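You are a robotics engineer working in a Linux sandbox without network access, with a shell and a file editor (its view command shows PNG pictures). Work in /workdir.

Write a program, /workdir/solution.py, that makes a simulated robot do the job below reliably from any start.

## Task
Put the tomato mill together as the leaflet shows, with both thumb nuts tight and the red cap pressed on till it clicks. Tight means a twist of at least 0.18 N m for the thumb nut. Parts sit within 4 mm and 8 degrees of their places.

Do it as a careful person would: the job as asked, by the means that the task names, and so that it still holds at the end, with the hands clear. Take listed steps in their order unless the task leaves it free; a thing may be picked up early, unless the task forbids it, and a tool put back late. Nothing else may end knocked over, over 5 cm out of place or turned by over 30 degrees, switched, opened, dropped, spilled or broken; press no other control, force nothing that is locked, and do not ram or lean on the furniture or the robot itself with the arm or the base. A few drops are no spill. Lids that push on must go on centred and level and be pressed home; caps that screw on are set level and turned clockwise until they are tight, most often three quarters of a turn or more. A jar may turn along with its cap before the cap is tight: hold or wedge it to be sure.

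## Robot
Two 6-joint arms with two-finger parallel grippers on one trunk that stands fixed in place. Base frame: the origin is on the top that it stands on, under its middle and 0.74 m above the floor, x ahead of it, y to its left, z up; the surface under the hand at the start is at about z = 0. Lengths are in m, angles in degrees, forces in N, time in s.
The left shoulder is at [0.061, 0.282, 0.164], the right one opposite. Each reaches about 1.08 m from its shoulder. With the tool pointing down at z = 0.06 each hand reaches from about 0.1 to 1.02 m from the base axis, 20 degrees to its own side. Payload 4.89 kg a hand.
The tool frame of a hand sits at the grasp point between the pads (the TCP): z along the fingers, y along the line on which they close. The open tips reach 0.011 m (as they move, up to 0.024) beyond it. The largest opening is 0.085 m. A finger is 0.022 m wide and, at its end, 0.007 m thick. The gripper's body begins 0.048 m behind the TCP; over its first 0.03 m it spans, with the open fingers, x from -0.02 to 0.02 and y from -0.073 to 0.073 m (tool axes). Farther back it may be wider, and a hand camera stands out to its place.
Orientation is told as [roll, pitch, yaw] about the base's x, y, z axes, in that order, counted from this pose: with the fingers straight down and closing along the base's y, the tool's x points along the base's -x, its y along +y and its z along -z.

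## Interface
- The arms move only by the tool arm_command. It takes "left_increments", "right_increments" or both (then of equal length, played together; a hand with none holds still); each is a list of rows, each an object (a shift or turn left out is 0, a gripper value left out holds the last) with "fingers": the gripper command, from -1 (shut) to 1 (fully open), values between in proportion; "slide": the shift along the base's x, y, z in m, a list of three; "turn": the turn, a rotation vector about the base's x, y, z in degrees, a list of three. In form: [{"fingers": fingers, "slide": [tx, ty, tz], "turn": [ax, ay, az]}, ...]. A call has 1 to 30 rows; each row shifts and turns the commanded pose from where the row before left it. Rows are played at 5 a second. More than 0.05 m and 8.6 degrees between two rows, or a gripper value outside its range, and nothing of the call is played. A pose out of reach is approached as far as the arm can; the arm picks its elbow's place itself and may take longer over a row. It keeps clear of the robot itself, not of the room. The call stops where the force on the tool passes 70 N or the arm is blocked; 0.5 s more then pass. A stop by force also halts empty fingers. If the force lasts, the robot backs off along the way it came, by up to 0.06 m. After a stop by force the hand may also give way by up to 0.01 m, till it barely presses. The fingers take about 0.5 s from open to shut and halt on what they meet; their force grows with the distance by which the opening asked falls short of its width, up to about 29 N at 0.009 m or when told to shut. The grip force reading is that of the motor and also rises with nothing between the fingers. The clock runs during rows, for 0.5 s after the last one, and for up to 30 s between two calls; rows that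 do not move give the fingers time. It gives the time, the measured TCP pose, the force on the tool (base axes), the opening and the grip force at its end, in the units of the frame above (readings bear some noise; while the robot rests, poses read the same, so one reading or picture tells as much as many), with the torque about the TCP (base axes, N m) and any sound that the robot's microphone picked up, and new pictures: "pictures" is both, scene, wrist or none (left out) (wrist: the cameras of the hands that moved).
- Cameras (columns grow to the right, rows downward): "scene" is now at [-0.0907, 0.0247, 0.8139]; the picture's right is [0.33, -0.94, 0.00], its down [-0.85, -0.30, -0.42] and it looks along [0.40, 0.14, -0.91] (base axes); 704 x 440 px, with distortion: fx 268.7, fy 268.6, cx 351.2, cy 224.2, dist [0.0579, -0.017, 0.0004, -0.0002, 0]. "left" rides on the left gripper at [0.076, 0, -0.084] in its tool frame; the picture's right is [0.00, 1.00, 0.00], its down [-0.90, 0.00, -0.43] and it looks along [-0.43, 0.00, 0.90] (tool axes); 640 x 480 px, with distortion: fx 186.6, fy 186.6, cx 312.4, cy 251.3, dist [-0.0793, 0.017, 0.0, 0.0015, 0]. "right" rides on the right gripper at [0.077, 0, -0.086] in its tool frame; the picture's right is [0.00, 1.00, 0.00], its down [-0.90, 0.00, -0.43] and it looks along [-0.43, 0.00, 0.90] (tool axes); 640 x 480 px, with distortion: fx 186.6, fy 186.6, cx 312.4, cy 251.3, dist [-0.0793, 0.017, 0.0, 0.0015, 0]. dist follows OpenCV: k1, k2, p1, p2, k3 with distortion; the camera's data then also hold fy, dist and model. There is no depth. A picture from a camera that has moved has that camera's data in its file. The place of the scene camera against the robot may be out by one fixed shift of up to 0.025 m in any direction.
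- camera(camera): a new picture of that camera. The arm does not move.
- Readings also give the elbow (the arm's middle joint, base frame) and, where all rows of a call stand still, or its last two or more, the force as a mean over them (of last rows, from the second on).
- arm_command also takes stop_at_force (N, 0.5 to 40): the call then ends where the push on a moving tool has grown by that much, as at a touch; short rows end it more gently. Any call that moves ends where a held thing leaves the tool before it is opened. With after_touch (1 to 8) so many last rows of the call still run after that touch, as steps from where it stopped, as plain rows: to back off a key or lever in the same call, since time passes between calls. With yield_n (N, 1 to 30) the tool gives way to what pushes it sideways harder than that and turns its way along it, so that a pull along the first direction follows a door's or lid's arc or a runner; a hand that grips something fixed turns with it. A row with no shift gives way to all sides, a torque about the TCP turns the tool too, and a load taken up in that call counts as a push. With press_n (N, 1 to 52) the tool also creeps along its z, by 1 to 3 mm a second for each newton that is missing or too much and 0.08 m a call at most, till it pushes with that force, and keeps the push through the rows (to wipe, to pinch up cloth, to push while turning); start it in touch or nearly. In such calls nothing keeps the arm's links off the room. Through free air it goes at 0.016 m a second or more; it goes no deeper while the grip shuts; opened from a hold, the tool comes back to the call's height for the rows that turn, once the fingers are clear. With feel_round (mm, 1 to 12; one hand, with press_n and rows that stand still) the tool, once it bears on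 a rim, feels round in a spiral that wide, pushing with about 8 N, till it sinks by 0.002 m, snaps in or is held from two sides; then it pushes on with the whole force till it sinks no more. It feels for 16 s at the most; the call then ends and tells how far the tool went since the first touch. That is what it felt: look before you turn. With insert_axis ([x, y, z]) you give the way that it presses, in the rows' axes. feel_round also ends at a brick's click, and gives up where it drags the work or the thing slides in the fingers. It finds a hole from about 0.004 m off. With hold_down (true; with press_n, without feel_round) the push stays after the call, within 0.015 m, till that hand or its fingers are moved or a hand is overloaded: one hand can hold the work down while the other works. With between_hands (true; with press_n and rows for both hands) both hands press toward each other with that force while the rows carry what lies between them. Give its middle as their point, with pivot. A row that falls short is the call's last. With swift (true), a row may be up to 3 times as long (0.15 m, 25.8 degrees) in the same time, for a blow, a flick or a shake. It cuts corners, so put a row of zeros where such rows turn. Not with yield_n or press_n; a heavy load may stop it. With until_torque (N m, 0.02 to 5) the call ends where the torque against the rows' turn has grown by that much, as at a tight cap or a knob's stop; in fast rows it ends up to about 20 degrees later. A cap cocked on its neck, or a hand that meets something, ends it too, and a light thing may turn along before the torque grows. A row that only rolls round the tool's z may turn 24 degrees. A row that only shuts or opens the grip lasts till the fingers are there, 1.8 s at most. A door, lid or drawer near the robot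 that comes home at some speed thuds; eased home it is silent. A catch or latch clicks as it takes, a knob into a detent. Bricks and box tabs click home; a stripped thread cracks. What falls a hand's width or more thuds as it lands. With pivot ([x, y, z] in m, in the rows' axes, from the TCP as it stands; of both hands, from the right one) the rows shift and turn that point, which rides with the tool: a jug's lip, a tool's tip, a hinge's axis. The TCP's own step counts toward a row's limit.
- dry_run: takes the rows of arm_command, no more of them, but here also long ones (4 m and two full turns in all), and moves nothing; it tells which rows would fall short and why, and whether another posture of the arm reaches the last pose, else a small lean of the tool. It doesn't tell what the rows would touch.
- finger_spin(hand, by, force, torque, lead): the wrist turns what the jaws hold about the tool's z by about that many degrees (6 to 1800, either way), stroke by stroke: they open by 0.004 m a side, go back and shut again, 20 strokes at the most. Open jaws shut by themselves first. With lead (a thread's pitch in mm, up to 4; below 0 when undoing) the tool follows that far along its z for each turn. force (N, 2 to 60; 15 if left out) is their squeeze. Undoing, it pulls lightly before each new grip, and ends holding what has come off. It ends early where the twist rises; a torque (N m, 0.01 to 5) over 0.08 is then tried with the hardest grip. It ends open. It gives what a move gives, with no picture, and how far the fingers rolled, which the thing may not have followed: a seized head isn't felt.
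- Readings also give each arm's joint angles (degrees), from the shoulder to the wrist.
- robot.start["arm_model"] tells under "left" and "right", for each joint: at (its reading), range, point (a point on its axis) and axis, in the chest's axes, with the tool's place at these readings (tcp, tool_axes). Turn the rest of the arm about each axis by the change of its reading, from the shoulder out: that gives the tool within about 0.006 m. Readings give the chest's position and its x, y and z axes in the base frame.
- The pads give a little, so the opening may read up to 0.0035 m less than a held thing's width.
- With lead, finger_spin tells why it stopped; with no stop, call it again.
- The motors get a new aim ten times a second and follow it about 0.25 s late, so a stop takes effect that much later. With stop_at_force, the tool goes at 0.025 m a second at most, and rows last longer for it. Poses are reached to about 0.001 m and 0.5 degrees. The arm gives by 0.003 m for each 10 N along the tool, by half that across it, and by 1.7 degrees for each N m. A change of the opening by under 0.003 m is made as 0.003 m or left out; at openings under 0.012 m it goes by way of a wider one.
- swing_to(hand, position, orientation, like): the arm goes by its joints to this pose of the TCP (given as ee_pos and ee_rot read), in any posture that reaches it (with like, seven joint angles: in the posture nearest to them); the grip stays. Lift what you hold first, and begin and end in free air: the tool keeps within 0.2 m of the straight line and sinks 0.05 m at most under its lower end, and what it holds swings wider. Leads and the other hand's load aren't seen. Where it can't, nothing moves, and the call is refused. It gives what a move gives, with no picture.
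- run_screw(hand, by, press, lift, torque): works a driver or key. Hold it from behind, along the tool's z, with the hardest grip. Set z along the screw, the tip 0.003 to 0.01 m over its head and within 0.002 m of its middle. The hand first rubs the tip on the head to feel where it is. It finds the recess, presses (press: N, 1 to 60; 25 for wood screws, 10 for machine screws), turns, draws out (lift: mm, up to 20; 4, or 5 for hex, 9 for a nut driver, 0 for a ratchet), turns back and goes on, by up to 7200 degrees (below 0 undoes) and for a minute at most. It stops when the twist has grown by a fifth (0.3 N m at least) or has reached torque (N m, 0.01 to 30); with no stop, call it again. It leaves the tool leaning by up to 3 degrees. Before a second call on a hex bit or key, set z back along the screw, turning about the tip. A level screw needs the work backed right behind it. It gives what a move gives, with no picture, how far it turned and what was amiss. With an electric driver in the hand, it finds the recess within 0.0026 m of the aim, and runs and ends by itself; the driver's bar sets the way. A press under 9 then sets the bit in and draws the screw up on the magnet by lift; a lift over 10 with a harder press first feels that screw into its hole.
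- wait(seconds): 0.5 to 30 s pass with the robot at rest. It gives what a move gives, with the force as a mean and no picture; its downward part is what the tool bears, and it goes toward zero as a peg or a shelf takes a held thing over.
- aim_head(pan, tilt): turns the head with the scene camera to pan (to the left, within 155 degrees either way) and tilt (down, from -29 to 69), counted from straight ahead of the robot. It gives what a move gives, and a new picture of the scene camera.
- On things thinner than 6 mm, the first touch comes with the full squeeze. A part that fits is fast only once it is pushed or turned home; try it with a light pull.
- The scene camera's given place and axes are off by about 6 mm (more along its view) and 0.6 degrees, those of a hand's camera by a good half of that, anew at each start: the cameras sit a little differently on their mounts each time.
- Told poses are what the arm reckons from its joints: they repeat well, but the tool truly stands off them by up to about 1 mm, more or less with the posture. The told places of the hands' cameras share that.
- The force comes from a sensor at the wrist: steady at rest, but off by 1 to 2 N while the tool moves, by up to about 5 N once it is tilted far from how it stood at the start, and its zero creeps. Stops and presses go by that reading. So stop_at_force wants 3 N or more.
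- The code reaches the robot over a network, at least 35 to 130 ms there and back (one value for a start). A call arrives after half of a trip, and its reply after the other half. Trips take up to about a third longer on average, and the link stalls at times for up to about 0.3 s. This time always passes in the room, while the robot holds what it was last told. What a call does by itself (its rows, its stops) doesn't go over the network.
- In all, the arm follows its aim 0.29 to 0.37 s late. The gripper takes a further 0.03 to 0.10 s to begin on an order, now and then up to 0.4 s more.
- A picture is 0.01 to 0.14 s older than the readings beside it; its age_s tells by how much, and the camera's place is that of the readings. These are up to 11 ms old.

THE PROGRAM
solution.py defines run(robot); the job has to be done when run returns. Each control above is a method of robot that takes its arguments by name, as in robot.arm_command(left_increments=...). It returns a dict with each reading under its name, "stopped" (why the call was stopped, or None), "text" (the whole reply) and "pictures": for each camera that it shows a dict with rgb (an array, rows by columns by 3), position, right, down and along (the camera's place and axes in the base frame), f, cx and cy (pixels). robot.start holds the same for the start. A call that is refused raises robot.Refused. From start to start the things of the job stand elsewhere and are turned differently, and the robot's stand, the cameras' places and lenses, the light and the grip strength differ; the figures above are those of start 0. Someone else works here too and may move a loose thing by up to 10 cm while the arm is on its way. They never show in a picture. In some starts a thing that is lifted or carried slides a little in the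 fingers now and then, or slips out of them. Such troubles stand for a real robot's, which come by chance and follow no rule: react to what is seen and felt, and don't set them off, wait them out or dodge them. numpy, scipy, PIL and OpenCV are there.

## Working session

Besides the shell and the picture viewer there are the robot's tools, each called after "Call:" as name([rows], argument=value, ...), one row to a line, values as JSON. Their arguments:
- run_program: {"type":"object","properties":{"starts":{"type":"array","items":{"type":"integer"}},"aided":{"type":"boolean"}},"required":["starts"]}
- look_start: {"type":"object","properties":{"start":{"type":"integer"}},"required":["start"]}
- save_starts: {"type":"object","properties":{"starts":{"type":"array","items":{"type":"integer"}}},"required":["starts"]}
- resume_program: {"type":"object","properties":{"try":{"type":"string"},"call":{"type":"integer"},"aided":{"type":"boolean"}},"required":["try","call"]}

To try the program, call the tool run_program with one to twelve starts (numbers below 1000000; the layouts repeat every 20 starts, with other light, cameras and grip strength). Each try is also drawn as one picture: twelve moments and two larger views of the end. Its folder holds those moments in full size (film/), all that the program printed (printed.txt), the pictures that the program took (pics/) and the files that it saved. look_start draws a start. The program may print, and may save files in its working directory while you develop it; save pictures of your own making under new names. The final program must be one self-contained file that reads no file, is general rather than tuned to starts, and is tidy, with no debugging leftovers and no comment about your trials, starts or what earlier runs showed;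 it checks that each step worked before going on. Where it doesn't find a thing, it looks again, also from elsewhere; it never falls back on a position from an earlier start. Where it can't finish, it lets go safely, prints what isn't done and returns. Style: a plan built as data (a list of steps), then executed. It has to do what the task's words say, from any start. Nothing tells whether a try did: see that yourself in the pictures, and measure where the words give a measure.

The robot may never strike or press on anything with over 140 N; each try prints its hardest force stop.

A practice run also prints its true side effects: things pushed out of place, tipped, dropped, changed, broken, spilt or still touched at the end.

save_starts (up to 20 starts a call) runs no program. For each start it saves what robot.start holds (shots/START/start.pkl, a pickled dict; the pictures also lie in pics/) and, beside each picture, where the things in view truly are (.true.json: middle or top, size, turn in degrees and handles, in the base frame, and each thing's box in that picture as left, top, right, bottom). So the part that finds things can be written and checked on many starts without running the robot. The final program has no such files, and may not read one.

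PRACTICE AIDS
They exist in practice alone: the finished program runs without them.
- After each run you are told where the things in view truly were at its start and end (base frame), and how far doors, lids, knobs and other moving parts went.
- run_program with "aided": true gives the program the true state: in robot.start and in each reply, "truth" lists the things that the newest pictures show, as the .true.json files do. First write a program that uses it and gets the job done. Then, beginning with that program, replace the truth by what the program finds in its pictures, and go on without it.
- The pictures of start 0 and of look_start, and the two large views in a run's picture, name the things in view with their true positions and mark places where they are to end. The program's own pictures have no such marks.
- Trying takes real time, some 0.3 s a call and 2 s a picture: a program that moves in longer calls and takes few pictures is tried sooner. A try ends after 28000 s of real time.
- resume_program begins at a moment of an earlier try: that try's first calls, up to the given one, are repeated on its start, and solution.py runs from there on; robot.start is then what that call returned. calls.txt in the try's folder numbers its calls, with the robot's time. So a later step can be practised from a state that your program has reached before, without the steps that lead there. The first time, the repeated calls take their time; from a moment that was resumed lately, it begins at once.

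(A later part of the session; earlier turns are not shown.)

```bash
cd /workdir && ls && ls src dev && wc -l src/*.py
```

```text
dev
pics
runs
shots
solution.py
src
start0
v
dev:
__pycache__
base.py
build.sh
chk.py
data.py
hook.py
kin.py
m1.py
m2.py
m3.py
m4.py
meas.py
mk.sh
sol.py
t_cal.py
t_col.py
t_find.py
t_fit.py
t_geo.py
t_legs.py
t_mask.py
t_mast.py
t_plan.py
t_why.py
vz.py
x_mast.py
x_noise.py

src:
a_head.py
b_kin.py
c_shapes.py
d_view.py
d_zfind.py
e_arm.py
f_cell.py
g_job.py
   76 src/a_head.py
   86 src/b_kin.py
  208 src/c_shapes.py
  208 src/d_view.py
  128 src/d_zfind.py
  205 src/e_arm.py
  106 src/f_cell.py
  262 src/g_job.py
 1279 total
```

```bash
cd /workdir && cat src/a_head.py src/b_kin.py src/c_shapes.py
```

```text
import heapq
from dataclasses import dataclass, replace
from functools import cached_property

import cv2
import numpy as np
from scipy.ndimage import gaussian_filter1d
from scipy.spatial.transform import Rotation

UP = np.array([0.0, 0.0, 1.0])
FINGERS_DOWN = np.diag([-1.0, 1.0, -1.0])


class Trouble(Exception):
    """Something did not go as meant; the step may be tried again."""


def unit(v):
    return v / (np.linalg.norm(v, axis=-1, keepdims=True) + 1e-12)


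def wrap(degrees):
    return (degrees + 180.0) % 360.0 - 180.0


def spin(axis, degrees):
    return Rotation.from_rotvec(np.asarray(axis, float) * degrees, degrees=True).as_matrix()


def pose(position=(0, 0, 0), axes=np.eye(3)):
    frame = np.eye(4)
    frame[:3, :3], frame[:3, 3] = axes, position
    return frame


def shifted(frame, by):
    return pose(frame[:3, 3] + by, frame[:3, :3])


def raised(frame, by):
    return shifted(frame, UP * by)


def carry(frame, points):
    """Points given in a frame, in the frame's parent."""
    return np.asarray(points) @ frame[:3, :3].T + frame[:3, 3]


def inverse(frame):
    return np.linalg.inv(frame)


def turn_between(a, b):
    """Rotation vector in degrees, base axes, from frame a to frame b."""
    return Rotation.from_matrix(b[:3, :3] @ a[:3, :3].T).as_rotvec(degrees=True)


def yaw_of(frame):
    """The frame's turn about the vertical, once its tilt is taken out."""
    return np.degrees(np.arctan2(frame[1, 0] - frame[0, 1], frame[0, 0] + frame[1, 1]))


def tilt_of(frame):
    return np.degrees(np.arccos(np.clip(frame[2, 2], -1, 1)))


def tool_axes(yaw, lean=0.0):
    """Fingers down, the camera looking toward yaw; a lean tips the wrist back, to the camera's side."""
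    return spin(UP, yaw) @ spin((0, 1, 0), -lean) @ FINGERS_DOWN


def straight(a, b, step=0.04, angle=8.0):
    """Poses along the straight way from a to b, one for each row."""
    slide, turn = b[:3, 3] - a[:3, 3], turn_between(a, b)
    rows = max(1, int(np.ceil(max(np.linalg.norm(slide) / step, np.linalg.norm(turn) / angle))))
    return [pose(a[:3, 3] + slide * t, spin(turn, t) @ a[:3, :3]) for t in np.arange(1, rows + 1) / rows]


# ---------------------------------------------------------------- the robot's own shape

UPPER_ARM, FOREARM, WRIST_LINK, TOOL_LENGTH = 0.425, 0.392, 0.100, 0.242
SHOULDER_OFFSET, FOREARM_OFFSET, TOOL_OFFSET = 0.138, 0.007, 0.134
CAMERA_AT = np.array([0.076, 0.0, -0.084])
WIDEST = 0.085


def tip_reach(opening):
    """How far the finger tips reach beyond the TCP."""
    return np.interp(opening, [0.017, 0.025, 0.034, 0.055, 0.085], [0.0242, 0.0239, 0.0231, 0.020, 0.011])


def beads(a, b, radius, count):
    """A row of balls (x, y, z, radius) from a to b; a and b may be stacks of points."""
    a, b = np.asarray(a, float), np.asarray(b, float)
    centres = a[..., None, :] + (b - a)[..., None, :] * np.linspace(0, 1, count)[:, None]
    return np.concatenate([centres, np.full(centres.shape[:-1] + (1,), radius)], -1)


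def hand_balls(opening):
    """The gripper and its camera as balls in the tool frame."""
    tip, half = tip_reach(opening), opening / 2
    balls = [beads((0, 0, -0.095), (0, 0, -0.16), 0.041, 4),
             beads((0, -0.012, -0.072), (0, 0.012, -0.072), 0.028, 2),
             beads((0.05, 0, -0.105), CAMERA_AT + (0.004, 0, -0.01), 0.027, 2)]
    for side in (-1, 1):
        for x in (-0.008, 0, 0.008):
            balls.append(beads((x, side * (half + 0.0035), tip - 0.0036), (x, side * (half + 0.0035), tip - 0.036), 0.0037, 6))
        balls.append(beads((0, side * (half + 0.006), tip - 0.014), (0, side * (half + 0.007), tip - 0.032), 0.007, 3))
        balls.append(beads((0, side * (half + 0.016), tip - 0.046), (0, side * (0.042 + half * 0.35), -0.07), 0.017, 4))
    return np.vstack(balls)


def gap(balls, others):
    """The least gap between each stack of balls and a set of other balls."""
    apart = np.linalg.norm(balls[..., :, None, :3] - others[..., None, :, :3], axis=-1)
    return (apart - balls[..., :, None, 3] - others[..., None, :, 3]).min(axis=(-1, -2))


class Linkage:
    """Where an arm's links lie for given tool poses, in the elbow-up posture that it starts in."""

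    MAST = np.vstack([beads((0, 0, 0.01), (0, 0, 0.04), 0.06, 2), beads((0.055, 0, 0.085), (-0.09, 0, 0.085), 0.04, 5),
                      beads((-0.012, 0, 0.12), (-0.143, 0, 0.7), 0.03, 20)])

    def __init__(self, side, start):
        self.sign = 1 if side == "left" else -1
        self.hub = np.add(start["chest position"], start["arm_model"][side]["point"][0])
        self.column = np.vstack([beads(self.hub * (1, 1, 0) + UP * 0.02, self.hub * (1, 1, 0) + UP * 0.05, 0.076, 2),
                                 beads(self.hub - UP * 0.07, self.hub + UP * 0.02, 0.061, 3)])

    def bearing(self, point):
        """Direction of the arm's plane, in degrees, with the wrist over a point."""
        dx, dy = point[..., 0] - self.hub[0], point[..., 1] - self.hub[1]
        aside = np.arcsin(np.minimum(TOOL_OFFSET / np.hypot(dx, dy), 1))
        return np.degrees(np.arctan2(dy, dx) + self.sign * aside)

    def solve(self, tools):
        """For a stack of tool poses: within the joints' ranges, shoulder and upper arm balls, lower arm balls."""
        along = tools[:, :3, 2]
        wrist = tools[:, :3, 3] - along * TOOL_LENGTH
        bearing = np.radians(self.bearing(wrist))
        out = np.stack([np.cos(bearing), np.sin(bearing), 0 * bearing], 1)
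        inward = np.cross(out, UP) * self.sign
        link = unit(np.cross(inward, along)) * self.sign
        knuckle = wrist - link * WRIST_LINK
        ahead, high = ((knuckle - self.hub) * out).sum(1), knuckle[:, 2] - self.hub[2]
        span = np.hypot(ahead, high)
        cosine = (UPPER_ARM ** 2 + span ** 2 - FOREARM ** 2) / (2 * UPPER_ARM * span)
        rise = np.arctan2(high, ahead) + np.arccos(np.clip(cosine, -1, 1))
        elbow = self.hub + UPPER_ARM * (out * np.cos(rise)[:, None] + UP * np.sin(rise)[:, None])
        roll = np.degrees(np.arccos(np.clip(-(tools[:, :3, 0] * link).sum(1), -1, 1)))
        ok = ((span > 0.135) & (span < UPPER_ARM + FOREARM - 0.012) & (ahead > 0.03) & (roll < 168)
              & (np.abs(np.degrees(bearing)) < 168))
        near = knuckle - inward * (TOOL_OFFSET - FOREARM_OFFSET)
        upper = np.concatenate([beads(self.hub + inward * 0.04, self.hub + inward * 0.155, 0.061, 4),
                                beads(self.hub + inward * SHOULDER_OFFSET, elbow + inward * SHOULDER_OFFSET, 0.052, 12),
                                beads(elbow + inward * 0.02, elbow + inward * 0.15, 0.058, 4)], 1)
        lower = np.concatenate([beads(elbow + inward * FOREARM_OFFSET, near, 0.04, 11),
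                                beads(near - inward * 0.02, knuckle, 0.042, 5),
                                beads(knuckle - link * 0.02, wrist, 0.042, 4),
                                beads(wrist - along * 0.025, wrist + along * 0.07, 0.042, 4)], 1)
        return ok, upper, lower


# ---------------------------------------------------------------- the things' shapes
# Sizes are written in mm and kept in m. A solid tells its signed distance and its edges (points and tangents).

MM = 0.001


def segment(a, b, spacing):
    a, b = np.asarray(a, float), np.asarray(b, float)
    count = max(2, int(np.linalg.norm(b - a) / spacing))
    points = a + (b - a) * ((np.arange(count) + 0.5) / count)[:, None]
    return np.hstack([points, np.tile(unit(b - a), (count, 1))])


def ring(centre, radius, z, spacing):
    count = max(10, int(2 * np.pi * radius / spacing))
    angle = (np.arange(count) + 0.5) * 2 * np.pi / count
    cos, sin = np.cos(angle), np.sin(angle)
    return np.stack([centre[0] + radius * cos, centre[1] + radius * sin, z + 0 * cos, -sin, cos, 0 * cos], 1)


def overhang(*excess):
    """Signed distance from how far a point lies beyond each pair of faces."""
    excess = np.stack(excess)
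    return np.sqrt((np.maximum(excess, 0) ** 2).sum(0)) + np.minimum(excess.max(0), 0)


class Round:
    """A cylinder or cone, perhaps bored. shows: t, b (top, bottom), T, B (the same of the bore), s (sides)."""

    def __init__(self, colour, z, radius, bore=0, at=(0, 0), shows="tbTs"):
        self.colour, self.shows = colour, shows
        self.z, self.at = np.multiply(z, MM), np.multiply(at, MM)
        self.radius, self.bore = np.broadcast_to(radius, 2) * MM, np.broadcast_to(bore, 2) * MM

    def distance(self, p):
        r, z = np.hypot(p[..., 0] - self.at[0], p[..., 1] - self.at[1]), p[..., 2]
        radial = r - np.interp(z, self.z, self.radius)
        if self.bore.any():
            radial = np.maximum(radial, np.interp(z, self.z, self.bore) - r)
        slope = (self.radius[1] - self.radius[0]) / (self.z[1] - self.z[0])
        return overhang(radial / np.hypot(1, slope), np.maximum(self.z[0] - z, z - self.z[1]))

    def edges(self, eye, spacing):
        rims = {"b": (self.radius[0], 0), "t": (self.radius[1], 1), "B": (self.bore[0], 0), "T": (self.bore[1], 1)}
        found = [ring(self.at, r, self.z[end], spacing) for key, (r, end) in rims.items() if key in self.shows and r]
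        dx, dy = eye[:2] - self.at
        level = self.radius[0] + (self.radius[1] - self.radius[0]) * (eye[2] - self.z[0]) / (self.z[1] - self.z[0])
        if "s" in self.shows and abs(level) < np.hypot(dx, dy):
            for angle in np.arctan2(dy, dx) + np.array([-1, 1]) * np.arccos(level / np.hypot(dx, dy)):
                out = np.array([np.cos(angle), np.sin(angle)])
                found.append(segment(*[(*(self.at + out * r), z) for r, z in zip(self.radius, self.z)], spacing))
        return found

    def points(self, spacing):
        levels = np.linspace(*self.z, int(np.ptp(self.z) / spacing) + 2)
        found = []
        for z in levels:
            inner, outer = np.interp(z, self.z, self.bore), np.interp(z, self.z, self.radius)
            count = int((outer - inner) / spacing) + 1
            found += [ring(self.at, inner + (outer - inner) * (k + 0.5) / count, z, spacing) for k in range(count)]
        return np.vstack(found)[:, :3]


class Hoop:
    """A ring of round wire about the z axis."""

    def __init__(self, colour, z, radius, wire):
        self.colour, self.z, self.radius, self.wire = colour, z * MM, radius * MM, wire * MM

    def distance(self, p):
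        return np.hypot(np.hypot(p[..., 0], p[..., 1]) - self.radius, p[..., 2] - self.z) - self.wire

    def edges(self, eye, spacing):
        core = ring((0, 0), self.radius, self.z, spacing)
        aside = np.hstack([unit(np.cross(core[:, 3:], eye - core[:, :3])) * self.wire, 0 * core[:, 3:]])
        return [core + aside, core - aside]

    def points(self, spacing):
        return ring((0, 0), self.radius, self.z, spacing)[:, :3]


class Block:
    """A box, with round holes (x, radius) or a square one marked on its faces, perhaps leant back about x."""

    def __init__(self, colour, x, y, z, holes=(), square=0, lean=0, shows=True):
        self.colour, self.holes, self.square, self.shows = colour, holes, square * MM, shows
        self.low, self.high = np.transpose([x, y, z]) * MM
        self.axes = spin((1, 0, 0), -lean)

    def distance(self, p):
        p = p @ self.axes
        return overhang(*np.moveaxis(np.maximum(self.low - p, p - self.high), -1, 0))

    def edges(self, eye, spacing):
        if not self.shows:
            return []
        corners = [np.where([i & 1, i & 2, i & 4], self.high, self.low) for i in range(8)]
        found = [segment(corners[i], corners[i | bit], spacing) for i in range(8) for bit in (1, 2, 4) if not i & bit]
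        face = self.high[2] if eye[2] > self.high[2] else self.low[2]
        found += [ring((x * MM, 0), radius * MM, face, spacing / 2) for x, radius in self.holes]
        if self.square:
            a = self.square
            found += [segment((a * u, a * v, face), (-a * v, a * u, face), spacing) for u in (-1, 1) for v in (-1, 1)]
        return [np.hstack([e[:, :3] @ self.axes.T, e[:, 3:] @ self.axes.T]) for e in found]

    def points(self, spacing):
        counts = ((self.high - self.low) / spacing).astype(int) + 1
        grid = np.stack(np.meshgrid(*[(np.arange(n) + 0.5) / n for n in counts]), -1).reshape(-1, 3)
        return (self.low + grid * (self.high - self.low)) @ self.axes.T


class Blade:
    """The paddle's blade: five sixths of a turn of a screw."""

    colour, SWEEP, INNER, OUTER = "pale", np.radians(300), 0.014, 0.049

    def height(self, angle):
        return 0.0223 - 0.0188 * angle / self.SWEEP

    def at(self, radius, angle):
        return np.stack([radius * np.cos(angle), radius * np.sin(angle), self.height(angle) + 0 * radius], -1)

    def distance(self, p):
        r, angle = np.hypot(p[..., 0], p[..., 1]), np.arctan2(p[..., 1], p[..., 0]) % (2 * np.pi)
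        past = np.minimum(angle - self.SWEEP, 2 * np.pi - angle) * r
        return overhang(r - self.OUTER, np.abs(p[..., 2] - self.height(angle) + 0.0004) - 0.0008,
                        np.where(angle > self.SWEEP, past, -1))

    def edges(self, eye, spacing):
        angle = np.linspace(0.04, self.SWEEP - 0.04, int(self.SWEEP * self.OUTER / spacing))
        rim = self.at(self.OUTER, angle)
        return [np.hstack([rim, unit(self.at(self.OUTER, angle + 0.01) - rim)])] + [
            segment(self.at(self.INNER + 0.002, end), self.at(self.OUTER, end), spacing / 1.5) for end in (0.0, self.SWEEP)]

    def points(self, spacing):
        return np.vstack([self.at(r, np.linspace(0.1, self.SWEEP - 0.1, int(self.SWEEP * r / spacing) + 2))
                          for r in np.arange(self.OUTER - 0.003, self.INNER, -spacing)])


class Shape:
    """A kind of thing: its solids, and how far apart its edges are sampled."""

    def __init__(self, solids, spacing):
        self.solids, self.spacing = solids, spacing * MM
        clouds = [solid.points(self.spacing * 2) for solid in solids]
        self.cloud = np.vstack(clouds)
        self.colours = np.concatenate([[solid.colour] * len(cloud) for solid, cloud in zip(solids, clouds)])
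        self.middle = (self.cloud.min(0) + self.cloud.max(0)) / 2
        self.extent = np.linalg.norm(self.cloud - self.middle, axis=1).max() + self.spacing * 2

    def distance(self, points):
        return np.min([solid.distance(points) for solid in self.solids], axis=0)

    def edges(self, eye):
        return np.vstack([edge for solid in self.solids for edge in solid.edges(eye, self.spacing)])


STUD_X, STUD_TOP, RIM_TOP, LEDGE = 0.102, 0.154, 0.130, 0.070

SHAPES = {
    "bowl": Shape([Hoop("blue", 128.2, 87.9, 3.4),
                   Round("pale", (77.6, 126.3), (56.5, 87.5), (53.8, 85.2), shows="B"),
                   Round("pale", (66.7, 70), 56.5, 45.7, shows="B"),
                   Round("pale", (70, 77.6), 56.5, 53.8, shows="")]
                  + [Block("blue", sorted((s * 88, s * 115.8)), (-12.75, 12.75), (122, 129.7)) for s in (-1, 1)]
                  + [Round("pale", (130, 154), 3, at=(s * 102, 0), shows="s") for s in (-1, 1)]
                  + [Round("black", z, r, at=(s * at, t * at), shows="") for s in (-1, 1) for t in (-1, 1)
                     for z, r, at in (((0, 8), 12, 72.5), ((8, 55), 8, 70), ((55, 100), 10, 64))], 4),
    "sieve": Shape([Round("pale", (0, 2.6), 52.8, shows="tb"), Round("pale", (2.6, 18.5), 11, 4.5, shows="tTs")], 3),
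    "paddle": Shape([Blade(), Round("pale", (0, 14), 3.7, shows=""), Round("pale", (14, 23.2), 14.2, shows="t"),
                     Round("pale", (23.2, 68.6), 6.35, shows="ts"),
                     Block("pale", (-4.25, 4.25), (-4.25, 4.25), (68.6, 80)),
                     Round("pale", (80, 90), 2.6, shows="ts")], 3),
    "spring": Shape([Round("black", (1.5, 31.5), 10.2, 7.2, shows="tbs")], 2),
    "bridge": Shape([Block("blue", (-115.9, 115.9), (-12.95, 12.95), (0, 8), holes=((-102, 3.6), (0, 7.05), (102, 3.6)))], 4),
    "nut": Shape([Round("brass", (5, 16), 11.9, 3.7), Round("brass", (0, 5), 7, 3.7, shows="")], 2),
    "crank": Shape([Block("pale", (-12, 12), (-12, 12), (0, 10.3), square=4.4),
                    Block("pale", (12, 76), (-6.75, 6.75), (0, 5)),
                    Round("wood", (5, 28), (9, 12.3), at=(68, 0), shows="s"),
                    Round("wood", (28, 46), (12.3, 8), at=(68, 0), shows="ts")], 2.5),
    "cap": Shape([Round("red", (0, 13.7), 10.8), Round("red", (13.7, 18), (10.8, 7.8), shows="ts")], 2),
    "paddle holder": Shape([Round("wood", (0, 6), 45, shows="tb"), Round("wood", (6, 28), 10, 4.5, shows="tTs")], 3),
    "bridge holder": Shape([Block("wood", (s * 55 - 6, s * 55 + 6), (-30, 30), (0, 12)) for s in (-1, 1)]
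                           + [Block("wood", (-49, 49), (s * 26 - 4, s * 26 + 4), (0, 5)) for s in (-1, 1)], 4),
    "leaflet": Shape([Block("pale", (-210, 210), (0, 3), (0, 298), lean=27.5),
                      Block("pale", (-210, 210), (80, 190), (0, 120), shows=False)], 10),
}


class Thing:
    """A shape at a pose."""

    def __init__(self, kind, frame):
        self.kind, self.shape, self.frame = kind, SHAPES[kind], frame
        self.merit = 0.0

    @property
    def middle(self):
        return carry(self.frame, self.shape.middle)

    def distance(self, points, within=0.06):
        """Signed distance of points in the base frame; beyond `within` only a lower bound."""
        apart = np.linalg.norm(points - self.middle, axis=-1) - self.shape.extent
        near = apart < within
        apart[near] = self.shape.distance(carry(inverse(self.frame), points[near]))
        return apart
```

```bash
cd /workdir && cat src/e_arm.py src/f_cell.py
```

```text
# ---------------------------------------------------------------- moving an arm

SELF_MARGIN = 0.031
CEILING = 0.38


class Arm:
    """One arm: its readings, the pose it was last told, and the moves it can make."""

    def __init__(self, cell, side):
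        self.cell, self.side = cell, side
        self.linkage = Linkage(side, cell.reply)
        self.aim = self.tool
        self.mount = np.eye(4)
        self.load = self.grasp = None
        self.parked = False

    def read(self, name):
        return self.cell.reply[f"{self.side}_{name}"]

    @property
    def tool(self):
        turn = Rotation.from_euler("xyz", self.read("ee_rot"), degrees=True).as_matrix()
        return pose(self.read("ee_pos"), turn @ FINGERS_DOWN)

    @property
    def other(self):
        return self.cell.arms["right" if self.side == "left" else "left"]

    def balls(self, tools, opening, load=None):
        """The hand, and what it holds, as balls for a stack of tool poses."""
        own = hand_balls(opening)
        if load:
            cloud = load.shape.cloud[::max(1, len(load.shape.cloud) // 90)]
            own = np.vstack([own, np.c_[carry(load.frame, cloud), np.full(len(cloud), 0.003)]])
        centres = np.einsum("nij,kj->nki", tools[:, :3, :3], own[:, :3]) + tools[:, None, :3, 3]
        return np.concatenate([centres, np.broadcast_to(own[:, 3:], centres.shape[:2] + (1,))], -1)

    def body(self, tool=None):
        """The whole arm as balls."""
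        tools = (self.tool if tool is None else tool)[None]
        _, upper, lower = self.linkage.solve(tools)
        return np.vstack([self.linkage.column, upper[0], lower[0], self.balls(tools, WIDEST)[0, :8]])

    def room(self, tools, opening, things, load=None, alone=False):
        """The least gap to the things and to the robot at each tool pose; negative where the arm cannot go.

        alone: as if the other arm were parked.
        """
        tools = np.asarray(tools)
        ok, upper, lower = self.linkage.solve(tools)
        least = np.full(len(tools), -1.0)
        tools, upper, lower = tools[ok], upper[ok], lower[ok]
        if not ok.any():
            return least
        hand = self.balls(tools, opening, load)
        moving, bulk = np.concatenate([hand, lower], 1), np.concatenate([hand[:, :8], lower], 1)
        other = self.other.body(self.other.rest_pose() if alone else None)
        gaps = [gap(bulk, other) - SELF_MARGIN, gap(upper, other) - SELF_MARGIN,
                gap(bulk[:, np.r_[:8, -8:0]], upper[:, :12]) - SELF_MARGIN,
                gap(hand[:, :8], lower[:, :11]) - SELF_MARGIN,
                gap(bulk, self.linkage.column) - SELF_MARGIN,
                gap(np.concatenate([moving, upper], 1), Linkage.MAST),
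                gap(hand, np.vstack([other[:21], self.linkage.column])) - 0.008,
                (bulk[..., 2] - bulk[..., 3]).min(1)]
        gaps += [(thing.distance(moving[..., :3], 0.08) - moving[..., 3]).min(1) for thing in things]
        least[ok] = np.min(gaps, axis=0)
        return least

    def arc(self, a, b):
        """Poses from a to b round the arm's base, the wrist turning the way that its joint allows."""
        hub, ends = self.linkage.hub, []
        for tool in (a, b):
            dx, dy = tool[:2, 3] - hub[:2]
            upright = pose(axes=tool[:3, :3] @ FINGERS_DOWN)
            bearing, yaw = self.linkage.bearing(tool[:3, 3] - tool[:3, 2] * TOOL_LENGTH), yaw_of(upright)
            lean = Rotation.from_matrix(spin(UP, -yaw) @ upright[:3, :3]).as_rotvec(degrees=True)
            ends.append([np.degrees(np.arctan2(dy, dx)), np.hypot(dx, dy), tool[2, 3], bearing + wrap(yaw - bearing), *lean])
        first, change = np.array(ends[0]), np.subtract(ends[1], ends[0])
        length = np.hypot(np.radians(change[0]) * max(ends[0][1], ends[1][1]), change[1])
        rows = max(1, int(np.ceil(max(length / 0.034, np.linalg.norm(change[3:]) / 7.5))))
        poses = []
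        for t in np.arange(rows + 1) / rows:
            around, far, z, yaw, *lean = first + change * t
            position = hub * (1, 1, 0) + spin(UP, around)[:, 0] * far + UP * z
            poses.append(pose(position, spin(UP, yaw) @ spin(lean, 1) @ FINGERS_DOWN))
        return np.array(poses)

    def route(self, a, b, opening, things, load=None):
        """The cheapest heights along the arc from a to b: its poses and cost, or None where there is no way."""
        track = self.arc(a, b)
        levels = np.arange(min(a[2, 3], b[2, 3]), max(CEILING, a[2, 3], b[2, 3]) + 0.012, 0.024)
        first, last = np.abs(levels - a[2, 3]).argmin(), np.abs(levels - b[2, 3]).argmin()
        grid = np.repeat(track[:, None], len(levels), 1)
        grid[:, :, 2, 3] = levels
        grid[0, first], grid[-1, last] = a, b
        room = np.array([self.room(column, opening, things, load) for column in grid])
        room[0, first] = max(room[0, first], 0.003)
        toll = np.where(room > 0.002, 1 + 3 * levels + 30 * np.maximum(1 - room / 0.03, 0) ** 2, np.inf)
        costs, queue, before = {}, [(0.0, (0, first), None)], {}
        while queue:
            cost, node, parent = heapq.heappop(queue)
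            if node in costs:
                continue
            costs[node], before[node] = cost, parent
            for step, climb in ((0, 1), (0, -1), (1, 0), (1, 1), (1, -1)):
                i, j = node[0] + step, node[1] + climb
                if i < len(track) and 0 <= j < len(levels):
                    price = max(toll[i, j], toll[node[0], j], toll[i, node[1]] if step else 0)
                    if np.isfinite(price):
                        heapq.heappush(queue, (cost + price, (i, j), node))
        node = (len(track) - 1, last)
        if node not in costs:
            return None
        cost, poses = costs[node], []
        while before[node]:
            poses.append(grid[node])
            node = before[node]
        return poses[::-1], cost

    def way(self, a, b, opening, things, load=None):
        """A clear way from a to b, straight along the arc or else by way of a place in the open."""
        direct = self.route(a, b, opening, things, load)
        if direct:
            return direct[0]
        for x, y in ((0.36, 0.1), (0.45, 0.35), (0.3, -0.15)):
            via = pose((x, self.linkage.sign * y, 0.3), tool_axes(-self.linkage.sign * 30))
            legs = [self.route(p, q, opening, things, load) for p, q in ((a, via), (via, b))]
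            if all(legs):
                return legs[0][0] + legs[1][0]
        return None

    def play(self, poses, opening=None, **options):
        """Send the tool through the poses; True unless it was stopped or fell short."""
        poses = [p for a, b in zip([self.aim] + list(poses), poses) for p in straight(a, b, 0.048, 8.4)]
        for first in range(0, len(poses), 30):
            batch = poses[first:first + 30]
            rows = [{"slide": (b[:3, 3] - a[:3, 3]).tolist(), "turn": turn_between(a, b).tolist()}
                    for a, b in zip([self.aim] + batch, batch)]
            if opening is not None:
                rows[0]["fingers"] = float(np.clip(2 * opening / WIDEST - 1, -1, 1))
            reply = self.cell.call("arm_command", **{f"{self.side}_increments": rows}, **options)
            self.aim = batch[-1]
            if reply["stopped"] or "out of reach" in reply["text"]:
                self.aim = self.tool
                return False
        return True

    def fingers(self, opening):
        self.play([self.aim], opening)

    def slide(self, by, step=0.04, **options):
        """Shift the tool straight from where it was last told to be."""
        return self.play(straight(self.aim, shifted(self.aim, by), step), **options)

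    def settle(self, goal):
        """Bring the tool onto a pose close by, till the readings agree with it."""
        for _ in range(6):
            slide, turn = goal[:3, 3] - self.tool[:3, 3], turn_between(self.tool, goal)
            if np.linalg.norm(slide) < 0.00025 and np.linalg.norm(turn) < 0.12:
                return
            if not self.play([pose(self.aim[:3, 3] + slide, spin(turn, 1) @ self.aim[:3, :3])]):
                raise Trouble(f"the {self.side} hand met something")

    def command(self, name, **arguments):
        """A call that moves the tool in a way of its own."""
        reply = self.cell.call(name, **arguments)
        self.aim = self.tool
        return reply

    def look(self):
        picture = self.cell.call("camera", camera=self.side)["pictures"][self.side]
        robot = np.vstack([self.body()[:-12], self.other.body(), Linkage.MAST])
        return View(picture, self.tool, self.read("opening"), robot, self.mount)

    def rest_pose(self, bearing=150, far=0.56):
        turn = self.linkage.sign * bearing
        return pose(self.linkage.hub * (1, 1, 0) + spin(UP, turn)[:, 0] * far + UP * 0.36, tool_axes(turn))

    def park(self):
        """Swing the arm back, close in to its base, where it is out of the other's way."""
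        if not self.parked:
            self.go(self.rest_pose(10, 0.36), alone=False)
            self.swing([self.rest_pose(115, 0.34), self.rest_pose()])
            self.parked = True

    def swing(self, stations):
        poses = [p for a, b in zip([self.aim] + stations, stations) for p in self.arc(a, b)[1:]]
        if not self.play(poses):
            raise Trouble(f"the {self.side} arm could not swing round")

    def go(self, goal, opening=None, alone=True):
        """Travel to a pose by a clear way, the other arm parked first."""
        if alone:
            self.other.park()
        if self.parked:
            self.swing([self.rest_pose(115, 0.34), self.rest_pose(10, 0.36)])
            self.parked = False
        poses = self.way(self.aim, goal, max(self.read("opening"), opening or 0), self.cell.obstacles(), self.load)
        if poses is None:
            raise Trouble(f"the {self.side} arm has no clear way")
        if not self.play(poses + [goal], opening):
            raise Trouble(f"the {self.side} arm was stopped on its way")


# ---------------------------------------------------------------- knowing where things are

SURVEY = ((0.42, 0.3, 0), (0.38, 0.02, 0), (0.3, -0.28, -60))
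PARTS = ("bridge", "sieve", "paddle", "crank", "cap", "spring", "first nut", "second nut")


def kind_of(name):
    return "nut" if name.endswith("nut") else name


class Cell:
    """The robot, and where it believes the things to be."""

    def __init__(self, robot):
        self.robot, self.reply = robot, robot.start
        self.things, self.fitted = {}, []
        self.arms = {side: Arm(self, side) for side in ("left", "right")}

    def call(self, name, **arguments):
        try:
            reply = getattr(self.robot, name)(**arguments)
        except self.robot.Refused as refusal:
            raise Trouble(f"{name} was refused: {refusal}")
        if "left_ee_pos" in reply:
            self.reply = reply
        return reply

    def obstacles(self, *but):
        return [thing for name, thing in self.things.items() if name not in but]

    def sweep(self, arm, stations):
        """Pictures from high above the table; stations are (x, y, yaw) as for the left arm."""
        views = []
        for x, y, yaw in stations:
            arm.go(pose((x, arm.linkage.sign * y, 0.31), tool_axes(arm.linkage.sign * yaw)), WIDEST)
            views.append(arm.look())
        return views

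    def spot(self, views, name, *where):
        """Look for a thing in the views and note its pose."""
        found = find(views, kind_of(name), self.obstacles(name), *where)
        if found:
            self.things[name] = found
        return found

    def calibrate(self, arm):
        """Find how a hand's camera truly sits, from three sides of the empty bowl."""
        views = []
        for yaw, height in ((-130, 0.2), (-40, 0.26), (50, 0.2)):
            axes = tool_axes(arm.linkage.sign * yaw)
            arm.go(pose(self.things["bowl"].frame[:3, 3] + UP * height - axes[:, 0] * 0.03, axes))
            views.append(arm.look())
        bowl = self.things["bowl"]
        for radii in ((12, 8, 5, 3), (3, 2, 1.5, 1.5)):
            bowl, change = fit(views, bowl, (0.02, 0.02, 0, 0, 0, 5), radii=radii, mount=(0.005,) * 3 + (0.6,) * 3)
            arm.mount = arm.mount @ change
            for view in views:
                view.set_mount(arm.mount)
        if merit(views, bowl, []) < 0.7:
            raise Trouble("the pictures of the bowl do not agree")
        self.things["bowl"] = bowl
        return views

    def survey(self):
        for arm in self.arms.values():
            arm.slide(UP * max(0.34 - arm.aim[2, 3], 0))
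        views = []
        for arm in (self.arms["right"], self.arms["left"]):
            high = self.sweep(arm, SURVEY)
            for name in ("bowl", "leaflet"):
                if name not in self.things and not self.spot(high, name):
                    raise Trouble(f"the {name} is not to be seen")
            views += self.calibrate(arm) + high
            for view in high:
                view.set_mount(arm.mount)
        self.spot(views, "leaflet")
        for name in PARTS + ("paddle holder",):
            found = self.spot(views, name)
            if name == "bridge" and found and found.frame[2, 3] > 0.006:
                self.things["bridge holder"] = Thing("bridge holder", raised(found.frame, -found.frame[2, 3]))

    def recheck(self, views, name):
        """The thing's pose from close views: where it was, or else somewhere near."""
        thing = self.things[name]
        found = home_in(views, thing, self.obstacles(name), LOOKS[thing.kind].spread)
        if found.merit < 0.5:
            other = find(views, thing.kind, self.obstacles(name), thing.middle, 0.15)
            found = other if other and other.merit > found.merit + 0.03 else found
        if found.merit < 0.38:
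            del self.things[name]
            raise Trouble(f"the {name} is not where it was")
        self.things[name] = found
        return found

    def locate_mill(self, views, loads):
        """Fit the bowl anew; the parts in it go along."""
        before = self.things["bowl"]
        hiding = self.obstacles("bowl") + loads
        bowl = home_in(views, before, hiding, (0.004, 0.004, 0.001, 0, 0, 3))
        if bowl.merit < 0.55:
            raise Trouble("the bowl is not where it was")
        for name in self.fitted:
            self.things[name].frame = bowl.frame @ inverse(before.frame) @ self.things[name].frame
        self.things["bowl"] = bowl
```

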